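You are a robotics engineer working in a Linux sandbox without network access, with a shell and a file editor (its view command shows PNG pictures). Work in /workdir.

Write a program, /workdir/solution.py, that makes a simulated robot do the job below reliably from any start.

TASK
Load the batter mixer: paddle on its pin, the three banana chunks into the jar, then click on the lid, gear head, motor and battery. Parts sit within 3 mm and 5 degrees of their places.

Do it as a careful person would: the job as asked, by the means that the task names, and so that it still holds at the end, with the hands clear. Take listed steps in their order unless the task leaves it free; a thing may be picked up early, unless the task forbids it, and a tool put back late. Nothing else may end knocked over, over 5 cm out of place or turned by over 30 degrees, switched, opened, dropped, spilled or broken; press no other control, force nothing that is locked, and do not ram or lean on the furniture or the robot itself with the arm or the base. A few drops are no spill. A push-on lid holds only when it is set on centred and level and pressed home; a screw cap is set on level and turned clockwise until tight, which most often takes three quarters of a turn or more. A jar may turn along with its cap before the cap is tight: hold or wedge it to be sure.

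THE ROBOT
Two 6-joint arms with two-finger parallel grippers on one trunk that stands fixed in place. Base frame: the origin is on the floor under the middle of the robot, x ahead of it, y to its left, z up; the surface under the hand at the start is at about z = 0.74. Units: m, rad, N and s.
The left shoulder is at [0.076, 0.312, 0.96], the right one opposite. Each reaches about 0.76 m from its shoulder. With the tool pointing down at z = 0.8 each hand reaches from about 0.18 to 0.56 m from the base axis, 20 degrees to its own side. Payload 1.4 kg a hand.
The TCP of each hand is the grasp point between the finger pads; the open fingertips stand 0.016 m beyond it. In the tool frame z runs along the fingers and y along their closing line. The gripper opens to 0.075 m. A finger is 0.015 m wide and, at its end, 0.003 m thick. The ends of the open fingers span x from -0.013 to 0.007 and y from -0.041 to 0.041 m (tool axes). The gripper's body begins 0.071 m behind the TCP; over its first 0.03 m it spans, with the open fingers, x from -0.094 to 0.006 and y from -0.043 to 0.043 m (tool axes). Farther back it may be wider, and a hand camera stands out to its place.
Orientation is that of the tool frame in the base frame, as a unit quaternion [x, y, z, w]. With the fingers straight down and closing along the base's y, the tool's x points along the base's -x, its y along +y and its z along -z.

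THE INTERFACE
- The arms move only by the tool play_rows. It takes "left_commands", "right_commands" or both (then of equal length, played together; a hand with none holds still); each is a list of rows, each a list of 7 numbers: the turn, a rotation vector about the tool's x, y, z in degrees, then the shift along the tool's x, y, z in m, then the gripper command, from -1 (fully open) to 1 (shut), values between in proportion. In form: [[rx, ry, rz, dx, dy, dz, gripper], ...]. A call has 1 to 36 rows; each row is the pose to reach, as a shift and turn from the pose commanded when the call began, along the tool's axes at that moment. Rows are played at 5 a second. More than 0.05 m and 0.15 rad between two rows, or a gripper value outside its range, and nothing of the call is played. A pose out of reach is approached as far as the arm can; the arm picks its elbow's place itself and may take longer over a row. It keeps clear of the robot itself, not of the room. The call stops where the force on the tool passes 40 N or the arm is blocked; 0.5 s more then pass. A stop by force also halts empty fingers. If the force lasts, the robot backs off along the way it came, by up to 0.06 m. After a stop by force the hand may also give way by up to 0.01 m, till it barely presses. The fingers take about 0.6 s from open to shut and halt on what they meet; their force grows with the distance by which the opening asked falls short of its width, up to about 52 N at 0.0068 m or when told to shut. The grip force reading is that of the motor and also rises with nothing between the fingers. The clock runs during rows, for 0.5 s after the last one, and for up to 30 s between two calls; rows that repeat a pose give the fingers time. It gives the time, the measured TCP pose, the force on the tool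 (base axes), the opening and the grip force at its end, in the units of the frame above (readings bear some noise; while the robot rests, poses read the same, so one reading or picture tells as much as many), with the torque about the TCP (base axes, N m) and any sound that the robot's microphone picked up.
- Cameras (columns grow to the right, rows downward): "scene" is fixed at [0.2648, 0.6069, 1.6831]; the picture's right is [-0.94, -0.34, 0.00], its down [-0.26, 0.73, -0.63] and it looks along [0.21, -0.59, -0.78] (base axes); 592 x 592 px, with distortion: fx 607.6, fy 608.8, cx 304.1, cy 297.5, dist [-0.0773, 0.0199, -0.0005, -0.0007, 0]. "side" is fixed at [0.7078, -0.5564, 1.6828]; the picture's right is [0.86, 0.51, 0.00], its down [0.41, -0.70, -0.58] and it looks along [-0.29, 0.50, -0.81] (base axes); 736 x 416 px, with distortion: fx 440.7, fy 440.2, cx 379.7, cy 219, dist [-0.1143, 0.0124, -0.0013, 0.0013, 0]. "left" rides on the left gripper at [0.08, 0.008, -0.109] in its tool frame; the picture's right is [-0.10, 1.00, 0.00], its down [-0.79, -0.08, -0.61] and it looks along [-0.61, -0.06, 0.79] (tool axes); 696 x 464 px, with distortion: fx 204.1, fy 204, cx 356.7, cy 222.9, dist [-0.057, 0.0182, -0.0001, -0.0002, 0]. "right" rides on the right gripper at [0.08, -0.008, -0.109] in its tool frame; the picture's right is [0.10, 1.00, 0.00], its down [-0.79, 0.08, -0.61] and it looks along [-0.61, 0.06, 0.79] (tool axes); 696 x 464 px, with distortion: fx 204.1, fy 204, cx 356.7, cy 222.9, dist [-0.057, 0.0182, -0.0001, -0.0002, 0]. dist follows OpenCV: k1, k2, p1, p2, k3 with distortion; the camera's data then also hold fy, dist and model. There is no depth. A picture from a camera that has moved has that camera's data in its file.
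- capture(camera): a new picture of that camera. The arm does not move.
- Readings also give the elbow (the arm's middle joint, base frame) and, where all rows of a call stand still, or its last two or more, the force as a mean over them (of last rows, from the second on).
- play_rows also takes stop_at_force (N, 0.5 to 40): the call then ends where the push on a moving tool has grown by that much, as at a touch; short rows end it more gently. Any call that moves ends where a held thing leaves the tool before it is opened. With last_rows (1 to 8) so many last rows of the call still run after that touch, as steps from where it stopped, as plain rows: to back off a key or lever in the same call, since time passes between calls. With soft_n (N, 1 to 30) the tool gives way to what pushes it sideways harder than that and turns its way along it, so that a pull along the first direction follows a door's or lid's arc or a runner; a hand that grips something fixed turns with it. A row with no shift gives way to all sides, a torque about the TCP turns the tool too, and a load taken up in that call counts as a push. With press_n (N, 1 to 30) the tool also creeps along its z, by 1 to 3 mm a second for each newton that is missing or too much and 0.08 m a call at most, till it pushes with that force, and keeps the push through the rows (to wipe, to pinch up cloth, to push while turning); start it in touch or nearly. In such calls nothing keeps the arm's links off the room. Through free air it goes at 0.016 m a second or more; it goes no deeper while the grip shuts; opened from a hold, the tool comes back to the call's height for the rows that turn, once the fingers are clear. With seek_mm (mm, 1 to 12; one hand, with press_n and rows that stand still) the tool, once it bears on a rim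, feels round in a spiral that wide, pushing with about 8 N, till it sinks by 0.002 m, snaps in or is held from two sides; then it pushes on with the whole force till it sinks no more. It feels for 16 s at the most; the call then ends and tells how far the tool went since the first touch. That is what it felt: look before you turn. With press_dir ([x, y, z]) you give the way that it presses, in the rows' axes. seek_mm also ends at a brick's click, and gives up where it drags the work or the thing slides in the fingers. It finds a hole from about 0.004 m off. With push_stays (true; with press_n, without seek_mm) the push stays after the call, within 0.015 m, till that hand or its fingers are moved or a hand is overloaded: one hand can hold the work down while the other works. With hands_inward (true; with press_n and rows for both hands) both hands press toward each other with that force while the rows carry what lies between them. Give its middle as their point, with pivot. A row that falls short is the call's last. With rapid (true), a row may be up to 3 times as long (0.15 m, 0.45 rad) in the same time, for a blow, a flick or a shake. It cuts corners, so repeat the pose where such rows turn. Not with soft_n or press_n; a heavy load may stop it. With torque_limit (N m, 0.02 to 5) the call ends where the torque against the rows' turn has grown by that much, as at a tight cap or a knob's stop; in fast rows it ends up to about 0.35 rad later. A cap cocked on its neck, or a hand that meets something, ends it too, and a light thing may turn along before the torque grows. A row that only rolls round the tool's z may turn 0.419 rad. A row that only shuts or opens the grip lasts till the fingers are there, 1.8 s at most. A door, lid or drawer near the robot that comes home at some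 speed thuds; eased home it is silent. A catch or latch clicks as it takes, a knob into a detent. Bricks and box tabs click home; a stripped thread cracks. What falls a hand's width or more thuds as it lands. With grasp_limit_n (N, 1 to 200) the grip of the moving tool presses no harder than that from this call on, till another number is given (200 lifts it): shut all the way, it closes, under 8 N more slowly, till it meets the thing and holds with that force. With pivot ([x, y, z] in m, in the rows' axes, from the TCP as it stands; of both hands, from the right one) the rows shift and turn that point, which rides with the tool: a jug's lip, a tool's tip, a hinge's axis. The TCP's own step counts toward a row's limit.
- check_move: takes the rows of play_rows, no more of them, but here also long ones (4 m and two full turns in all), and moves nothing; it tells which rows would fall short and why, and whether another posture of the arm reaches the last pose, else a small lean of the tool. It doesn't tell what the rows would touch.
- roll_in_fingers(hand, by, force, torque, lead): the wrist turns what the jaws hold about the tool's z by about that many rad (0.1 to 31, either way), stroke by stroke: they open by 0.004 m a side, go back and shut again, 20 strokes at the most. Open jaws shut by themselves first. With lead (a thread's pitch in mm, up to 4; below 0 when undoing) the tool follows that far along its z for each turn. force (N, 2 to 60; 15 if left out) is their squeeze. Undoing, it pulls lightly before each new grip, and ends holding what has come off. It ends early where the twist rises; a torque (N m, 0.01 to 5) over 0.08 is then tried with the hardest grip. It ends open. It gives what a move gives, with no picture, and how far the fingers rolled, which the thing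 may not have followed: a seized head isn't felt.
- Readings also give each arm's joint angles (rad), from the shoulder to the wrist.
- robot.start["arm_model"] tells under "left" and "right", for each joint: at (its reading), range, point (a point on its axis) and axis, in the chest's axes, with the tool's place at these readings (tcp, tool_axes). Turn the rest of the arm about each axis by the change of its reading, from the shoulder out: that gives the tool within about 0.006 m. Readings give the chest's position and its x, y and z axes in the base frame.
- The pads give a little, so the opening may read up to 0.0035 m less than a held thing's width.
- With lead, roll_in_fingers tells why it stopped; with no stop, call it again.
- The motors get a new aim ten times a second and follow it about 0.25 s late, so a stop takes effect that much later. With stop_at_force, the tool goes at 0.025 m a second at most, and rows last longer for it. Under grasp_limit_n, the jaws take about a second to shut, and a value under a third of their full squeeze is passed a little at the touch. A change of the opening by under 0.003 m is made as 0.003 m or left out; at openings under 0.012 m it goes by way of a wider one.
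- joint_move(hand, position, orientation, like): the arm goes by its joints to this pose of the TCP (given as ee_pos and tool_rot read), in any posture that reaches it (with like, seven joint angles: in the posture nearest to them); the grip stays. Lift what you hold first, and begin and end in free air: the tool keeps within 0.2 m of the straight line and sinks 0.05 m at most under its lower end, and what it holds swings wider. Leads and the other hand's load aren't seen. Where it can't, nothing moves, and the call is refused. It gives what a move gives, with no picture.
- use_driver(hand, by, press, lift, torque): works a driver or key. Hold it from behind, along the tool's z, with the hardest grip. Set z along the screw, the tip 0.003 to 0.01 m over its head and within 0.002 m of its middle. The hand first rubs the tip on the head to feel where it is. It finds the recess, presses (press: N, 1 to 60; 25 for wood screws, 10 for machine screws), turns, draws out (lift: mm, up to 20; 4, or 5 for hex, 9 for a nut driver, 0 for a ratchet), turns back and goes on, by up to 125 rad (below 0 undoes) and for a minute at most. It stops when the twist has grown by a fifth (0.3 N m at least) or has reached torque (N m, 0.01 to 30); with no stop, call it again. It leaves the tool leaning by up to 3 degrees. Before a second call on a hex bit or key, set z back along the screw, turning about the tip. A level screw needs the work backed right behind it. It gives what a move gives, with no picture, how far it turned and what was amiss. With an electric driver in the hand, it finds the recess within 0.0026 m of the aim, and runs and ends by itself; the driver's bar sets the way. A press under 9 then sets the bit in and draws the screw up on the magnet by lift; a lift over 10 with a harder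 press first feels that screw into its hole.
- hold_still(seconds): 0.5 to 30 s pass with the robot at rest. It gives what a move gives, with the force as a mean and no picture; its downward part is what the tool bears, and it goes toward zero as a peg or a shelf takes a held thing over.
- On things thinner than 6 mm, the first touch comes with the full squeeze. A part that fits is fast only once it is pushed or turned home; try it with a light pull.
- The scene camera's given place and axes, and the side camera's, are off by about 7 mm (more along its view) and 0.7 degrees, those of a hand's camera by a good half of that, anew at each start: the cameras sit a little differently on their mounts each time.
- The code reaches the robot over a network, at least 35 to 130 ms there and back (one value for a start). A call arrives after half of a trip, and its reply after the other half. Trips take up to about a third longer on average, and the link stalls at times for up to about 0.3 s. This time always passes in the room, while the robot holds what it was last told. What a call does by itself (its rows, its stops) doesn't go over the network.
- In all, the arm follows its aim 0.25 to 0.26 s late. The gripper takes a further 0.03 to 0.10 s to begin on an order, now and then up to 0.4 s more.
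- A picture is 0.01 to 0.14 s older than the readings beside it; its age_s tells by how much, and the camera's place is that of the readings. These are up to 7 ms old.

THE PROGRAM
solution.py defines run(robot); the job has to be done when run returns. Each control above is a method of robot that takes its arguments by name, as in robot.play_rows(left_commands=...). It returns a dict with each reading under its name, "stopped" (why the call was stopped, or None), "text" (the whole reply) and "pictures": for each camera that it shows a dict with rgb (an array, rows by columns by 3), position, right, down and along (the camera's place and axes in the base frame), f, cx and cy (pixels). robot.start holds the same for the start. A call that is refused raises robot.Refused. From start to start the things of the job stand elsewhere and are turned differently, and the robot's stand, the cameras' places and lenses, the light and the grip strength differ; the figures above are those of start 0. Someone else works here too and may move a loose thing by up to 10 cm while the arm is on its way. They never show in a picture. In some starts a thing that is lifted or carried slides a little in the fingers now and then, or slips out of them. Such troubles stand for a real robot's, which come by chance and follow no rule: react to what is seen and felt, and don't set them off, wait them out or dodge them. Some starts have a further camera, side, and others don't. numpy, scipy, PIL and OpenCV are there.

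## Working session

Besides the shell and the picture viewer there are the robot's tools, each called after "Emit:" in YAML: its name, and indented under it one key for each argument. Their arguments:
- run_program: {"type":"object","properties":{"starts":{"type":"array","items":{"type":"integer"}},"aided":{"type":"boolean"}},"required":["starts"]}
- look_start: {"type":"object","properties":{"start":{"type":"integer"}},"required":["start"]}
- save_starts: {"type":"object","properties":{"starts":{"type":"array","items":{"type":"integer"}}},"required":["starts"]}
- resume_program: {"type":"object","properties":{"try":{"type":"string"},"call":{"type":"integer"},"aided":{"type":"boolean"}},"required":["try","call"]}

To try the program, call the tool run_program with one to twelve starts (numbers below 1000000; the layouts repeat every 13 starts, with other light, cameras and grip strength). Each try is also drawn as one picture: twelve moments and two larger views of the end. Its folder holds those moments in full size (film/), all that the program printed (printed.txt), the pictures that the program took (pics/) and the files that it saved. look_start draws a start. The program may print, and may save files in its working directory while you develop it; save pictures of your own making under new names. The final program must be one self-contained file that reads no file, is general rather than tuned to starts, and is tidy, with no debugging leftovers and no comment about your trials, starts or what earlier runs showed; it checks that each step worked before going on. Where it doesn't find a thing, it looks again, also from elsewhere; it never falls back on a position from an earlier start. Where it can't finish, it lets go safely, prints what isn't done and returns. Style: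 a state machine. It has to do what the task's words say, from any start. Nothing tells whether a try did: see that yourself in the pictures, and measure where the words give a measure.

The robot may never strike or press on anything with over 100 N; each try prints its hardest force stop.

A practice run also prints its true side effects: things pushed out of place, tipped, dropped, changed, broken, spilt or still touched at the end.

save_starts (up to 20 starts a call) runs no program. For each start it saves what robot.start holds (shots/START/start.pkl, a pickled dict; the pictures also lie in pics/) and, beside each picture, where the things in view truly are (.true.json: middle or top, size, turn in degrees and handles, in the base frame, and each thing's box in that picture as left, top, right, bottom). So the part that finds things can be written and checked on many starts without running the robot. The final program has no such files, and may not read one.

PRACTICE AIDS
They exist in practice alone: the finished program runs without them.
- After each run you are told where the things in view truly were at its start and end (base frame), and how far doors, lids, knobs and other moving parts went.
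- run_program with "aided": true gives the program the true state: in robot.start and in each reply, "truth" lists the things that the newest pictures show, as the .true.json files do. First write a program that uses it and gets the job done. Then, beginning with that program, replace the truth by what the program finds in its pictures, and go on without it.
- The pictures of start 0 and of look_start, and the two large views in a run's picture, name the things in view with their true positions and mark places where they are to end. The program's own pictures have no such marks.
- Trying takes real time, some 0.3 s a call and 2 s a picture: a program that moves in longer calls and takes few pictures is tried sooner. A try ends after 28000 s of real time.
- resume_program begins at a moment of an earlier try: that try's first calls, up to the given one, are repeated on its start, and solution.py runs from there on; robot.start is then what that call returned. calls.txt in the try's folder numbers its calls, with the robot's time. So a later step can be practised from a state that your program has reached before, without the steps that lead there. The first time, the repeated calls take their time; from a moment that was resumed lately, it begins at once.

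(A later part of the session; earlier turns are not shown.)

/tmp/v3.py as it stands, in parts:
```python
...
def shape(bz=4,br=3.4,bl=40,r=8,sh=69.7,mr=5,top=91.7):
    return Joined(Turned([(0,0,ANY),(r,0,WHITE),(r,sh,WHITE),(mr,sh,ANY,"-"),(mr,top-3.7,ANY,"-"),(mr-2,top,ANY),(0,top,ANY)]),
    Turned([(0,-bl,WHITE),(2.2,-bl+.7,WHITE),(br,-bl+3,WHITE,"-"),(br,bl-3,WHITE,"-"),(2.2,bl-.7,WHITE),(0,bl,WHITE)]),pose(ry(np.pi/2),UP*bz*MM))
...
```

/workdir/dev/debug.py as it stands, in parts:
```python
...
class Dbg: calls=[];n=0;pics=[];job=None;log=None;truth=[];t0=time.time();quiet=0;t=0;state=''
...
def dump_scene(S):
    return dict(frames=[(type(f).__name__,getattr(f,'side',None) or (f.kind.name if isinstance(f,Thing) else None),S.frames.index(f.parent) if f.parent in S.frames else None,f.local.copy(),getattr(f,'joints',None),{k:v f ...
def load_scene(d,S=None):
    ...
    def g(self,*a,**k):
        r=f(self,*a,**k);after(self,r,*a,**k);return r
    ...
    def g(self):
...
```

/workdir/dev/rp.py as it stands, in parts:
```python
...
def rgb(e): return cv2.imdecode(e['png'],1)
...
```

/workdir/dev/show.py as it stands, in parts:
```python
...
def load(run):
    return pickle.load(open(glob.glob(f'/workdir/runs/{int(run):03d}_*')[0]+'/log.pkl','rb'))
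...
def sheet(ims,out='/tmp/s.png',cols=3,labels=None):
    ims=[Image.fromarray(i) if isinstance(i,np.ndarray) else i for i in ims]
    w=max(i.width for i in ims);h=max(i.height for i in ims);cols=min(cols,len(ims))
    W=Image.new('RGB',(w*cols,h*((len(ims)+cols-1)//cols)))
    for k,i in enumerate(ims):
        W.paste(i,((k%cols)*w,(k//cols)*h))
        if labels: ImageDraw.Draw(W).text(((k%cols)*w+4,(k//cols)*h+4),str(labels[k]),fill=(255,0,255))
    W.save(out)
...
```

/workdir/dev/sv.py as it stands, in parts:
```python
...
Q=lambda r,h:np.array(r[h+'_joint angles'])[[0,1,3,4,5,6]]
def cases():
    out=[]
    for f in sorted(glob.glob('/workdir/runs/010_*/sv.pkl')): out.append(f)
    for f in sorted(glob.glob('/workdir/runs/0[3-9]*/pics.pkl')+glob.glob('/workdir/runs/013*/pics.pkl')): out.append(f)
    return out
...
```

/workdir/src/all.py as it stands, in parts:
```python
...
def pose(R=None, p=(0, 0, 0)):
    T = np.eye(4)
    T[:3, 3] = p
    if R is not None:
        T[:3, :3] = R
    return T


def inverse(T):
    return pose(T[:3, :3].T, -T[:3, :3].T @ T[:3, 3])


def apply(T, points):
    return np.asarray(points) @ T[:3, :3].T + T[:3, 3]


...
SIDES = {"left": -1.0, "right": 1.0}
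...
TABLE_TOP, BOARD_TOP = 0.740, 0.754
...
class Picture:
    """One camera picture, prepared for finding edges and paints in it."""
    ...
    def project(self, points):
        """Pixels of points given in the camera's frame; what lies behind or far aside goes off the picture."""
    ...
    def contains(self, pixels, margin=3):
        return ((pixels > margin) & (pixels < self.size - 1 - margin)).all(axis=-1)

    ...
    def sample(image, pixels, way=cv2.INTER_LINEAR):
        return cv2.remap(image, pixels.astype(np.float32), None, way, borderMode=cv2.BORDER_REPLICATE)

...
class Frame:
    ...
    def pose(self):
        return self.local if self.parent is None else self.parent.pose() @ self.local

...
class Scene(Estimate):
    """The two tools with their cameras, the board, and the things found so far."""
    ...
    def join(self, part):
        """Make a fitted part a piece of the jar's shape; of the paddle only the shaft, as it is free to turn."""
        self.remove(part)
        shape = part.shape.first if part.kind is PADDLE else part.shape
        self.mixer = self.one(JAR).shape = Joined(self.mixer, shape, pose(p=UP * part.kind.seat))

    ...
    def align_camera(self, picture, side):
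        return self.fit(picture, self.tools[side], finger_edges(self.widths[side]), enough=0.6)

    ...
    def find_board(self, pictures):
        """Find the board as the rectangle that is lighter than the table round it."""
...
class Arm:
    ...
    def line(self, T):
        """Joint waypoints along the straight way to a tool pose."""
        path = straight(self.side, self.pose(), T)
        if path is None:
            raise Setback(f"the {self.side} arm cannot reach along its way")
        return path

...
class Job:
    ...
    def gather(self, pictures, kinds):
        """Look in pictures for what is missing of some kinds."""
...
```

View /tmp/s.png

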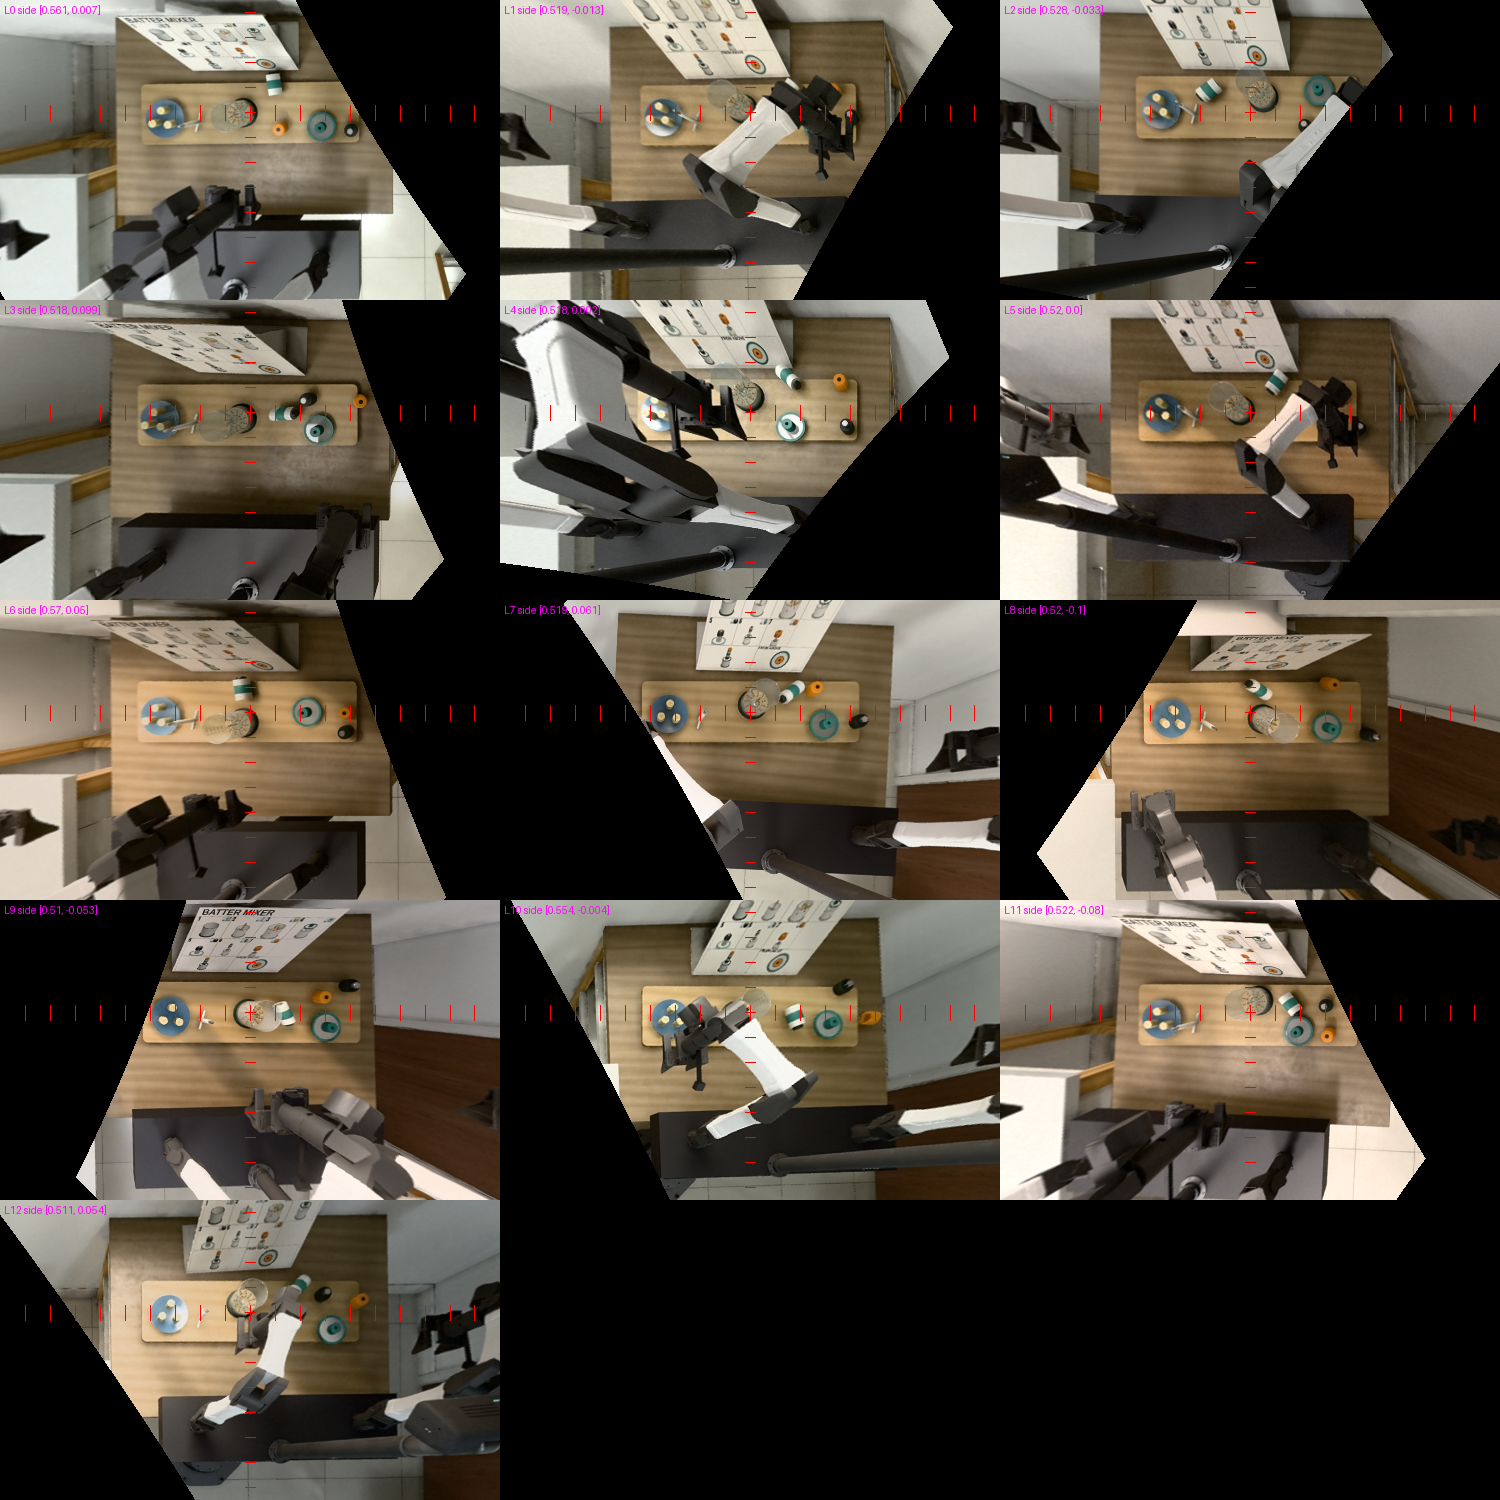

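```bash
cd /workdir; grep -H ' board ' runs/0{2,3}*/log.txt | sed -E 's/runs\///; s/\/log.txt: +board//' | python3 -c "
import sys,re
for l in sys.stdin:
    m=re.findall(r'-?\d+\.?\d*',l)
    try:
        e=(float(m[2])-float(m[5]),float(m[3])-float(m[6]),float(m[4])-(float(m[8])+90))
        print(l.split()[0],int(m[1])%13,'%.0f %.0f %.1f'%(e[0]*1000,e[1]*1000,e[2]),'<<<' if abs(e[1])>.025 or abs(e[0])>.02 else '')
    except Exception: pass
" | column -c 200; cat dev/sv.py
```

```text
from rp import *
from multiprocessing import Pool
Q=lambda r,h:np.array(r[h+'_joint angles'])[[0,1,3,4,5,6]]
def cases():
    out=[]
    for f in sorted(glob.glob('/workdir/runs/010_*/sv.pkl')): out.append(f)
    for f in sorted(glob.glob('/workdir/runs/0[3-9]*/pics.pkl')+glob.glob('/workdir/runs/013*/pics.pkl')): out.append(f)
    return out
def job(f):
    i=int(f.split('start')[1].split('/')[0]);D=pickle.load(open(f,'rb'))
    if f.endswith('sv.pkl'):
        th=list({(t['name'],tuple(t['centre'])):t for e in D for t in e[4]}.values());S=Scene({h:Q(D[-1][2],h) for h in SIDES})
        ps={D[j][0]:Picture(D[j][3],S.cameras[D[j][0]]) for j in (2,5)}
    else:
        if D[0]['state']!='survey' or not D[0]['truth']: return None
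        th=D[0]['truth']+D[1]['truth'];S=Scene({fr[1]:fr[4] for fr in D[0]['before']['frames'][:2]});ps={e['side']:Picture(dict(e['pic'],rgb=rgb(e)),S.cameras[e['side']]) for e in D[:2]}
    J=Job.__new__(Job);J.scene=S;J.steps=list(STEPS);J.fallen=set();J.phantoms=[];t0=time.time();P=[ps[s] for s in SIDES]
    for s in SIDES: S.align_camera(ps[s],s)
    J.gather(P,[JAR,SAUCER]);S.find_board(P);J.gather(P,SEARCH_ORDER)
    txt=f'{i} L{i%13} {time.time()-t0:.0f}s '
    for k in NAMES.values():
        if not S.things(k): txt+=f' NO-{k.name}'
        for t in S.things(k):
            c=[x for x in th if NAMES.get(x['name']) is k]
            if not c: continue
            tt=min(c,key=lambda x:np.linalg.norm(t.middle()-x['centre']));sv=S.save();q=max(S.fit(p,t,t.shape,S.screens(p,t),9) or 0 for p in P)
            txt+=f" {k.name[:3]} {q:.2f}/{np.linalg.norm(t.middle()-tt['centre'])*1000:.0f}"
            if k in(GEAR,MOTOR,BATTERY): txt+=f"/{angle_between(t.pose()[:3,2],UP)/DEG-tt['tilt']:.0f}"
            if k is MOTOR: txt+=f"h{np.arctan2(t.pose()[1,2],t.pose()[0,2])/DEG:.0f}"
    return txt,i,dump_scene(S)
if __name__=='__main__':
    cv2.setNumThreads(1)
    with Pool(2) as p: out=[o for o in p.map(job,cases()) if o]
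    for o in sorted(out,key=lambda o:o[1]%13): print(o[0])
    pickle.dump([(o[1],o[2]) for o in out],open('surveys.pkl','wb'))bash: column: command not found
Exception ignored on flushing sys.stdout:
BrokenPipeError: [Errno 32] Broken pipe
```

```bash
cd /workdir; grep -H ' board ' runs/0{2,3}*/log.txt | sed -E 's/runs\///; s/\/log.txt: +board//' | python3 -c "
import sys,re
o=[]
for l in sys.stdin:
    m=re.findall(r'-?\d+\.?\d*',l)
    try:
        e=(float(m[2])-float(m[5]),float(m[3])-float(m[6]),float(m[4])-(float(m[8])+90))
        o.append('%s L%d %.0f %.0f %.1f %s'%(l.split()[0],int(m[1])%13,e[0]*1000,e[1]*1000,e[2],'<<<' if abs(e[1])>.025 or abs(e[0])>.02 else ''))
    except Exception: pass
for i in range(0,len(o),4): print(' | '.join('%-38s'%x for x in o[i:i+4]))
"; cd dev; OMP_NUM_THREADS=1 python3 rp.py 037_start208:0,1 038_start266:0,1
```

```text
029_start2 L2 -3 7 0.5                 | 029_start3 L3 4 10 -1.2                | 029_start4 L4 2 1 0.1                  | 030_start2 L2 -6 7 0.5                
030_start3 L3 4 9 -1.1                 | 030_start4 L4 -7 4 -0.1                | 030_start5 L5 -3 9 0.7                 | 030_start6 L6 -1 61 1.3 <<<           
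030_start7 L7 6 12 -3.8                | 033_start0 L0 -2 -1 -0.8               | 033_start10 L10 8 1 2.0                | 033_start11 L11 6 10 -1.9             
033_start12 L12 3 -4 0.4               | 033_start4 L4 -7 4 -0.1                | 033_start5 L5 -3 9 0.7                 | 033_start8 L8 4 3 -2.5                
033_start9 L9 1 12 -0.3                | 034_start15 L2 -6 1 0.4                | 034_start16 L3 6 -5 -0.2               | 034_start19 L6 5 67 0.7 <<<           
034_start20 L7 9 -11 -3.1              | 034_start21 L8 2 0 -1.6                | 034_start22 L9 1 -3 1.6                | 034_start23 L10 8 1 2.1               
034_start24 L11 3 10 -1.0              | 034_start25 L12 1 -10 0.3              | 034_start26 L0 2 -4 -0.9               | 034_start32 L6 0 64 0.3 <<<           
034_start40 L1 -3 4 1.6                | 037_start201 L6 -3 73 -0.5 <<<         | 037_start202 L7 6 -14 -2.3             | 037_start203 L8 7 0 -1.5              
037_start204 L9 -4 0 0.8               | 037_start205 L10 6 1 1.5               | 037_start206 L11 3 1 -0.7              | 037_start207 L12 -2 -10 0.3           
037_start208 L0 -2 201 0.2 <<<         | 037_start209 L1 -5 -2 0.8              | 037_start21 L8 -4 3 -2.2               | 037_start24 L11 3 7 -1.3              
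037_start25 L12 3 -7 1.0               | 038_start260 L0 1 -7 -0.8              | 038_start261 L1 -8 4 1.6               | 038_start262 L2 -6 1 0.7              
038_start263 L3 2 1 -1.0               | 038_start264 L4 0 -2 0.9               | 038_start265 L5 -9 6 2.9               | 038_start266 L6 -3 88 0.4 <<<         
038_start267 L7 8 -5 -3.2              | 038_start269 L9 4 -3 1.4               | 038_start270 L10 3 1 2.7               | 038_start271 L11 9 10 -1.9            
038_start279 L6 -6 56 0.6 <<<         
```

View /tmp/s.png

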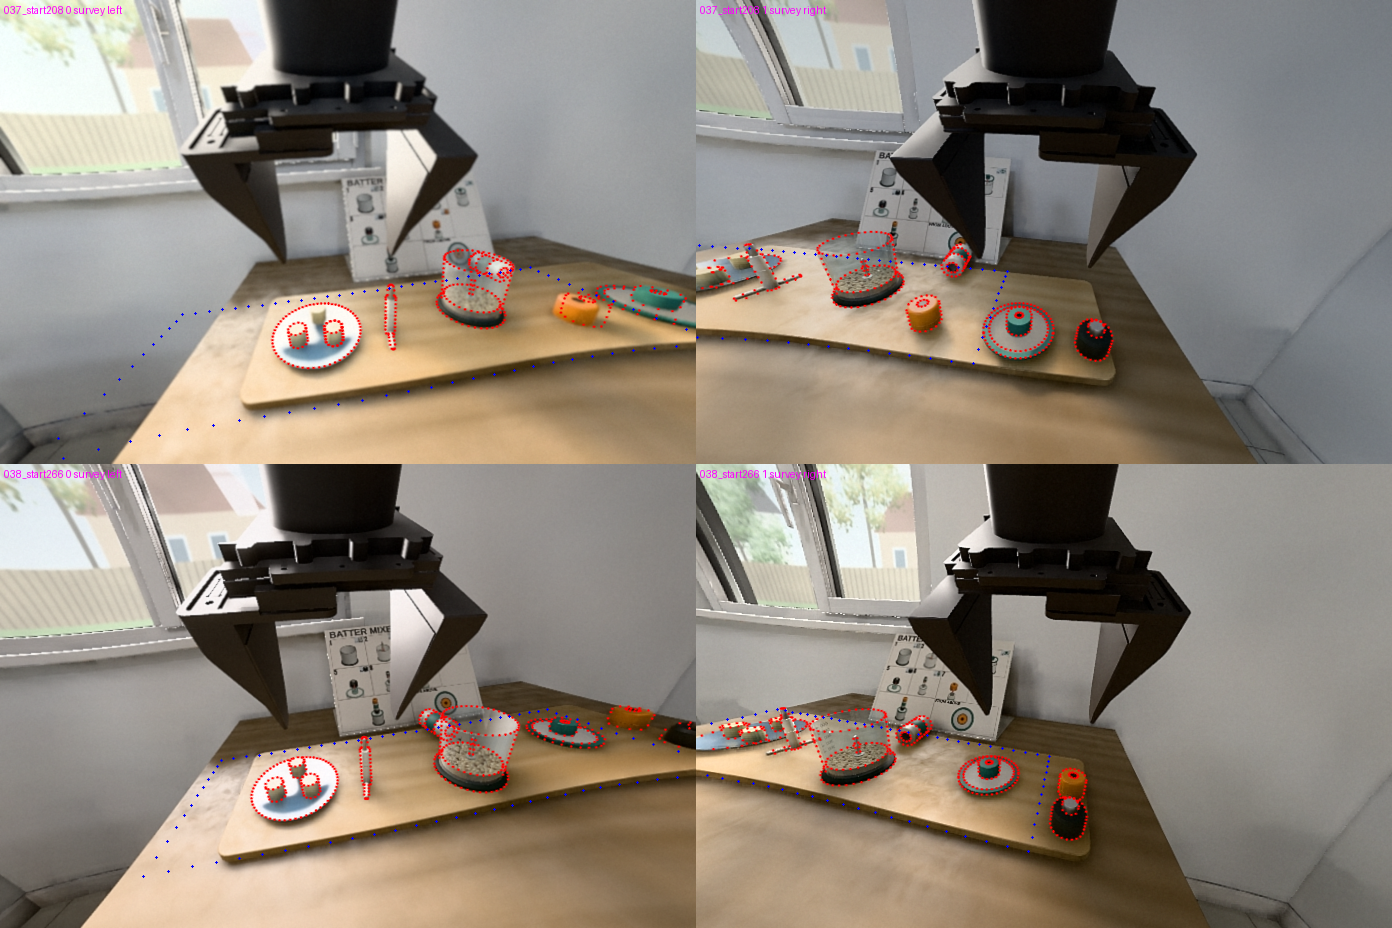

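```bash
cd /workdir/dev; cat > bd0.py <<'E'
from sv import *
def prep(f):
    i=int(f.split('start')[1].split('/')[0]);D=pickle.load(open(f,'rb'))
    if f.endswith('sv.pkl'):
        th=list({(t['name'],tuple(t['centre'])):t for e in D for t in e[4]}.values());S=Scene({h:Q(D[-1][2],h) for h in SIDES})
        raw={D[j][0]:D[j][3] for j in (2,5)}
    else:
        if not D or D[0]['state']!='survey' or not D[0]['truth']: return None
        th=D[0]['truth']+D[1]['truth'];S=Scene({fr[1]:fr[4] for fr in D[0]['before']['frames'][:2]});raw={e['side']:dict(e['pic'],rgb=rgb(e)) for e in D[:2]}
    ps={s:Picture(raw[s],S.cameras[s]) for s in SIDES}
    J=Job.__new__(Job);J.scene=S;J.steps=list(STEPS);J.fallen=set();J.phantoms=[];P=[ps[s] for s in SIDES]
    for s in SIDES: S.align_camera(ps[s],s)
    J.gather(P,[JAR,SAUCER]);b=[t for t in th if 'board' in t['name']]
    return i,dump_scene(S),raw,(b[0]['centre'][:2]+[b[0]['yaw']+90]) if b else None,th
if __name__=='__main__':
    cv2.setNumThreads(1)
    with Pool(2) as p: out={o[0]:o for o in p.map(prep,cases()) if o and o[3]}
    pickle.dump(list(out.values()),open('boards.pkl','wb'));print(len(out))
E
OMP_NUM_THREADS=1 timeout 570 python3 bd0.py
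```

```text
58
```

```bash
cd /workdir/dev; cat > bd1.py <<'E'
from rp import *
D=pickle.load(open('boards.pkl','rb'));ims=[];lab=[]
for i,sc,raw,b,th in sorted(D,key=lambda d:d[0]%13):
    if i not in (208,266,279,6,0,5,265,7,203,270,204,263,271,207): continue
    S=load_scene(sc);B=pose(rz(b[2]*DEG),(b[0],b[1],BOARD_TOP));row=[]
    for s,ys in (('left',(0.7,0.2)),('right',(-0.2,-0.7))):
        p=Picture(raw[s],S.cameras[s]);g=np.mgrid[0.16:-0.2:-0.0015,ys[0]:ys[1]:-0.0015].transpose(1,2,0);P=apply(B,np.dstack([g,np.zeros(g.shape[:2])]))
        u=p.project(apply(inverse(p.frame.pose()),P));row.append((p.sample(p.smooth,u)*p.contains(u)[...,None]).astype(np.uint8))
    ims.append(np.hstack(row));lab.append(f'{i} L{i%13}')
sheet(ims,cols=2,labels=lab)
E
OMP_NUM_THREADS=1 python3 bd1.py
```

```text
(no output)
```

View /tmp/s.png

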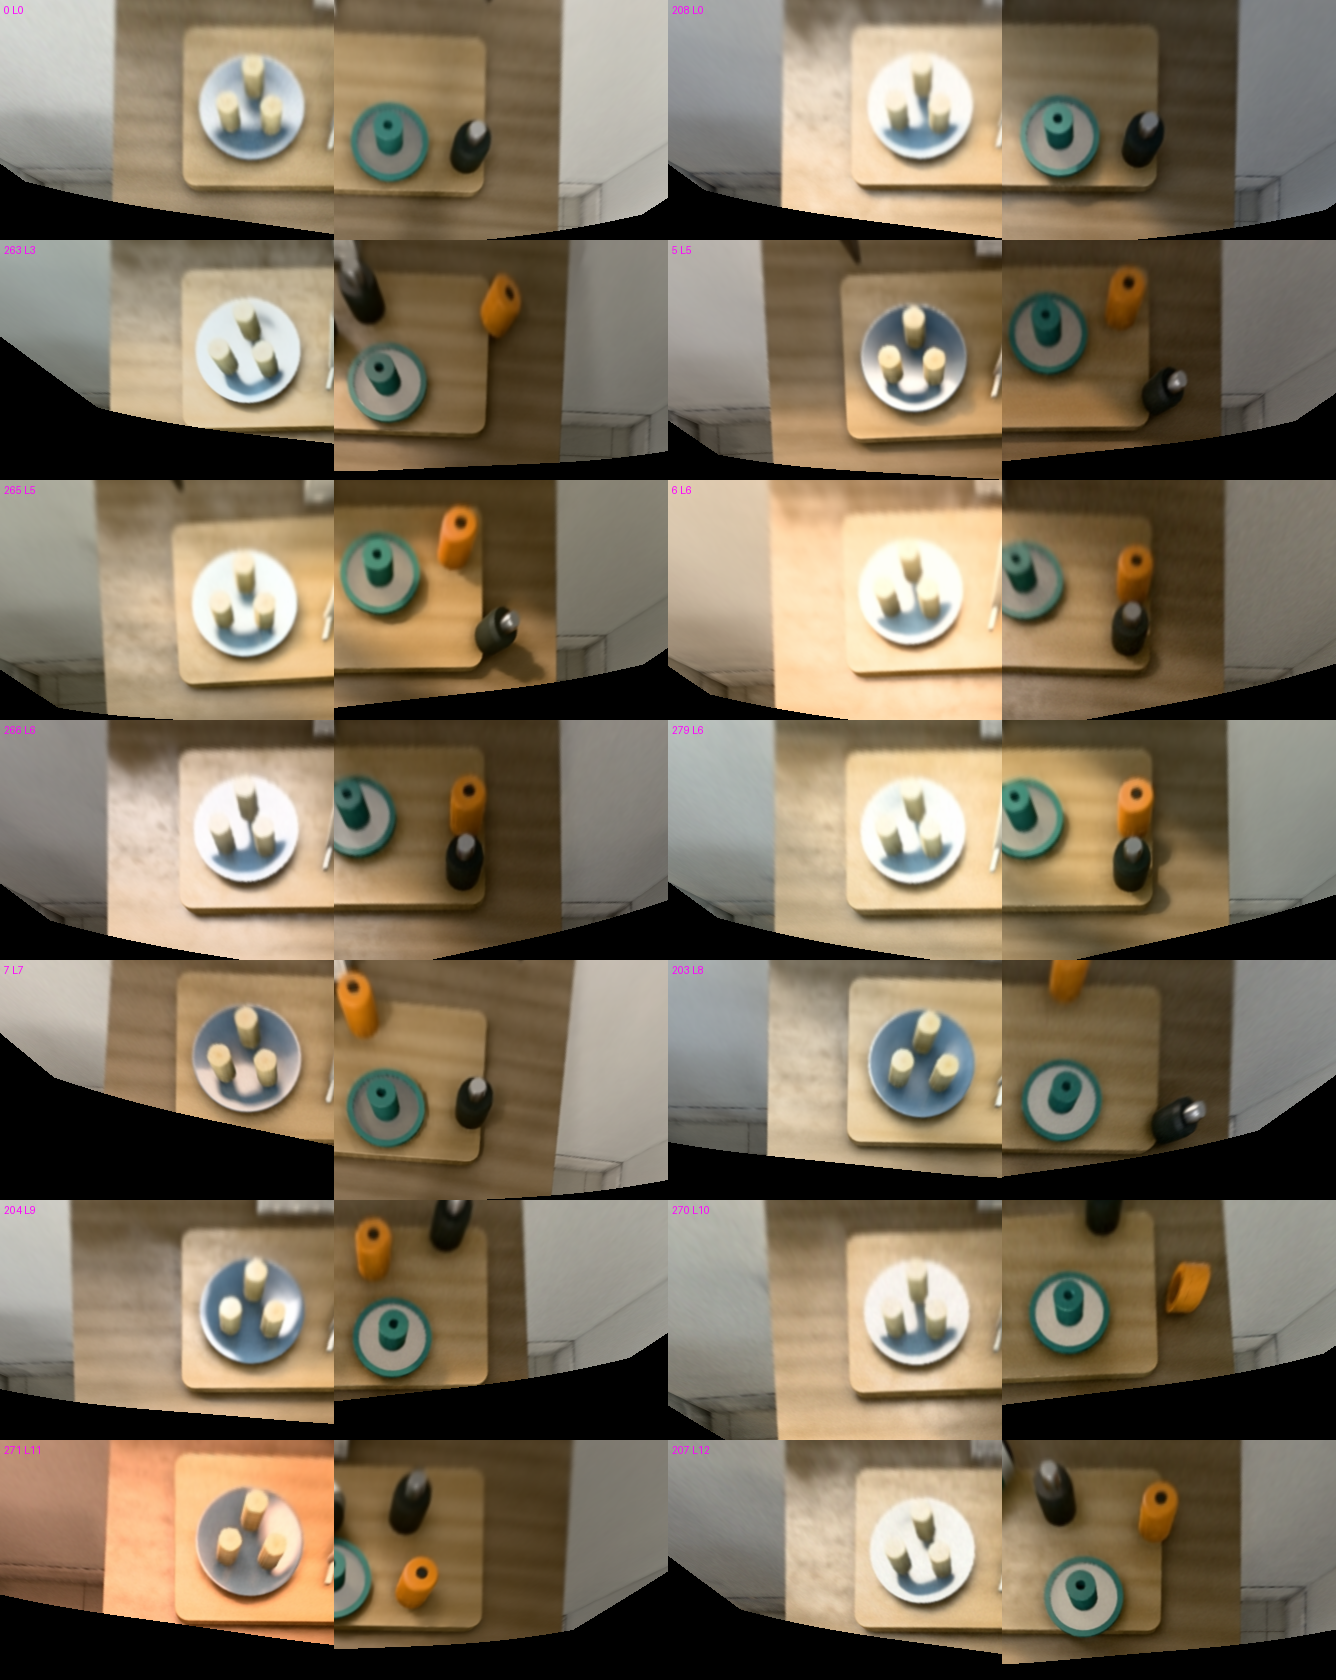

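```bash
cd /workdir/dev; cat > bd2.py <<'E'
from rp import *
from scipy.ndimage import maximum_filter1d
D=pickle.load(open('boards.pkl','rb'));ims=[];lab=[];res=[]
for i,sc,raw,b,th in sorted(D,key=lambda d:d[0]%13):
    S=load_scene(sc);ps={s:Picture(raw[s],S.cameras[s]) for s in SIDES};S.find_board(list(ps.values()));old=S.board
    B=pose(old[:3,:3],old[:3,3]-old[:3,1]*old[1,3]/old[1,1]);ty=(inverse(B)@np.array([b[0],b[1],BOARD_TOP,1]))[1]
    prof={};tab={}
    for s in SIDES:
        p=ps[s];sg=-SIDES[s];ys=sg*np.arange(0.2,0.8,0.002);xs=np.linspace(-.11,.11,45)
        P=apply(B,np.stack(np.broadcast_arrays(xs[None],ys[:,None],0.),-1));u=p.project(apply(inverse(p.frame.pose()),P))
        c=np.log(p.sample(p.smooth,u)+6);ok=p.contains(u)
        prof[s]=(ys,c,ok,p.sample(p.paints[...,:4].copy(),u),p.sample(p.paints[...,4:].copy(),u),p.frame.cast)
    res.append((i,ty,old[1,3]-b[1],prof))
pickle.dump(res,open('/tmp/prof.pkl','wb'))
E
OMP_NUM_THREADS=1 python3 bd2.py; cat > bd3.py <<'E'
from lib import *
from scipy.ndimage import maximum_filter1d
R=pickle.load(open('/tmp/prof.pkl','rb'));H=22;im=np.full((len(R)*H,1300,3),255,np.uint8)
for n,(i,ty,eo,prof) in enumerate(R):
    for k,s in enumerate(SIDES):
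        ys,c,ok,p1,p2,cast=prof[s];sg=-SIDES[s]
        b=np.median(c[...,1]-c[...,2],axis=1);a=np.median(c[...,0]-c[...,1],axis=1);w=a+b;w=w-np.median(w[:100])
        d=np.linalg.norm(np.median(c[:-4]-c[4:],axis=1),axis=1);d=np.pad(d,2)
        x=(60+k*620+np.arange(len(ys))*2)
        for v,col in ((np.clip(d/.3,0,1),(0,0,255)),(np.clip(1+w/.5,0,1),(255,0,0))):
            cv2.polylines(im,[np.column_stack([x,n*H+H-2-v*(H-4)]).astype(np.int32)],False,col)
        t=int(60+k*620+(0.43+sg*ty-0.2)/.001);cv2.line(im,(t,n*H),(t,n*H+H),(0,160,0))
    cv2.putText(im,f'{i}',(0,n*H+15),0,.45,(0,0,0))
cv2.imwrite('/tmp/s.png',im[...,::-1])
E
OMP_NUM_THREADS=1 python3 bd3.py
```

```text
(no output)
```

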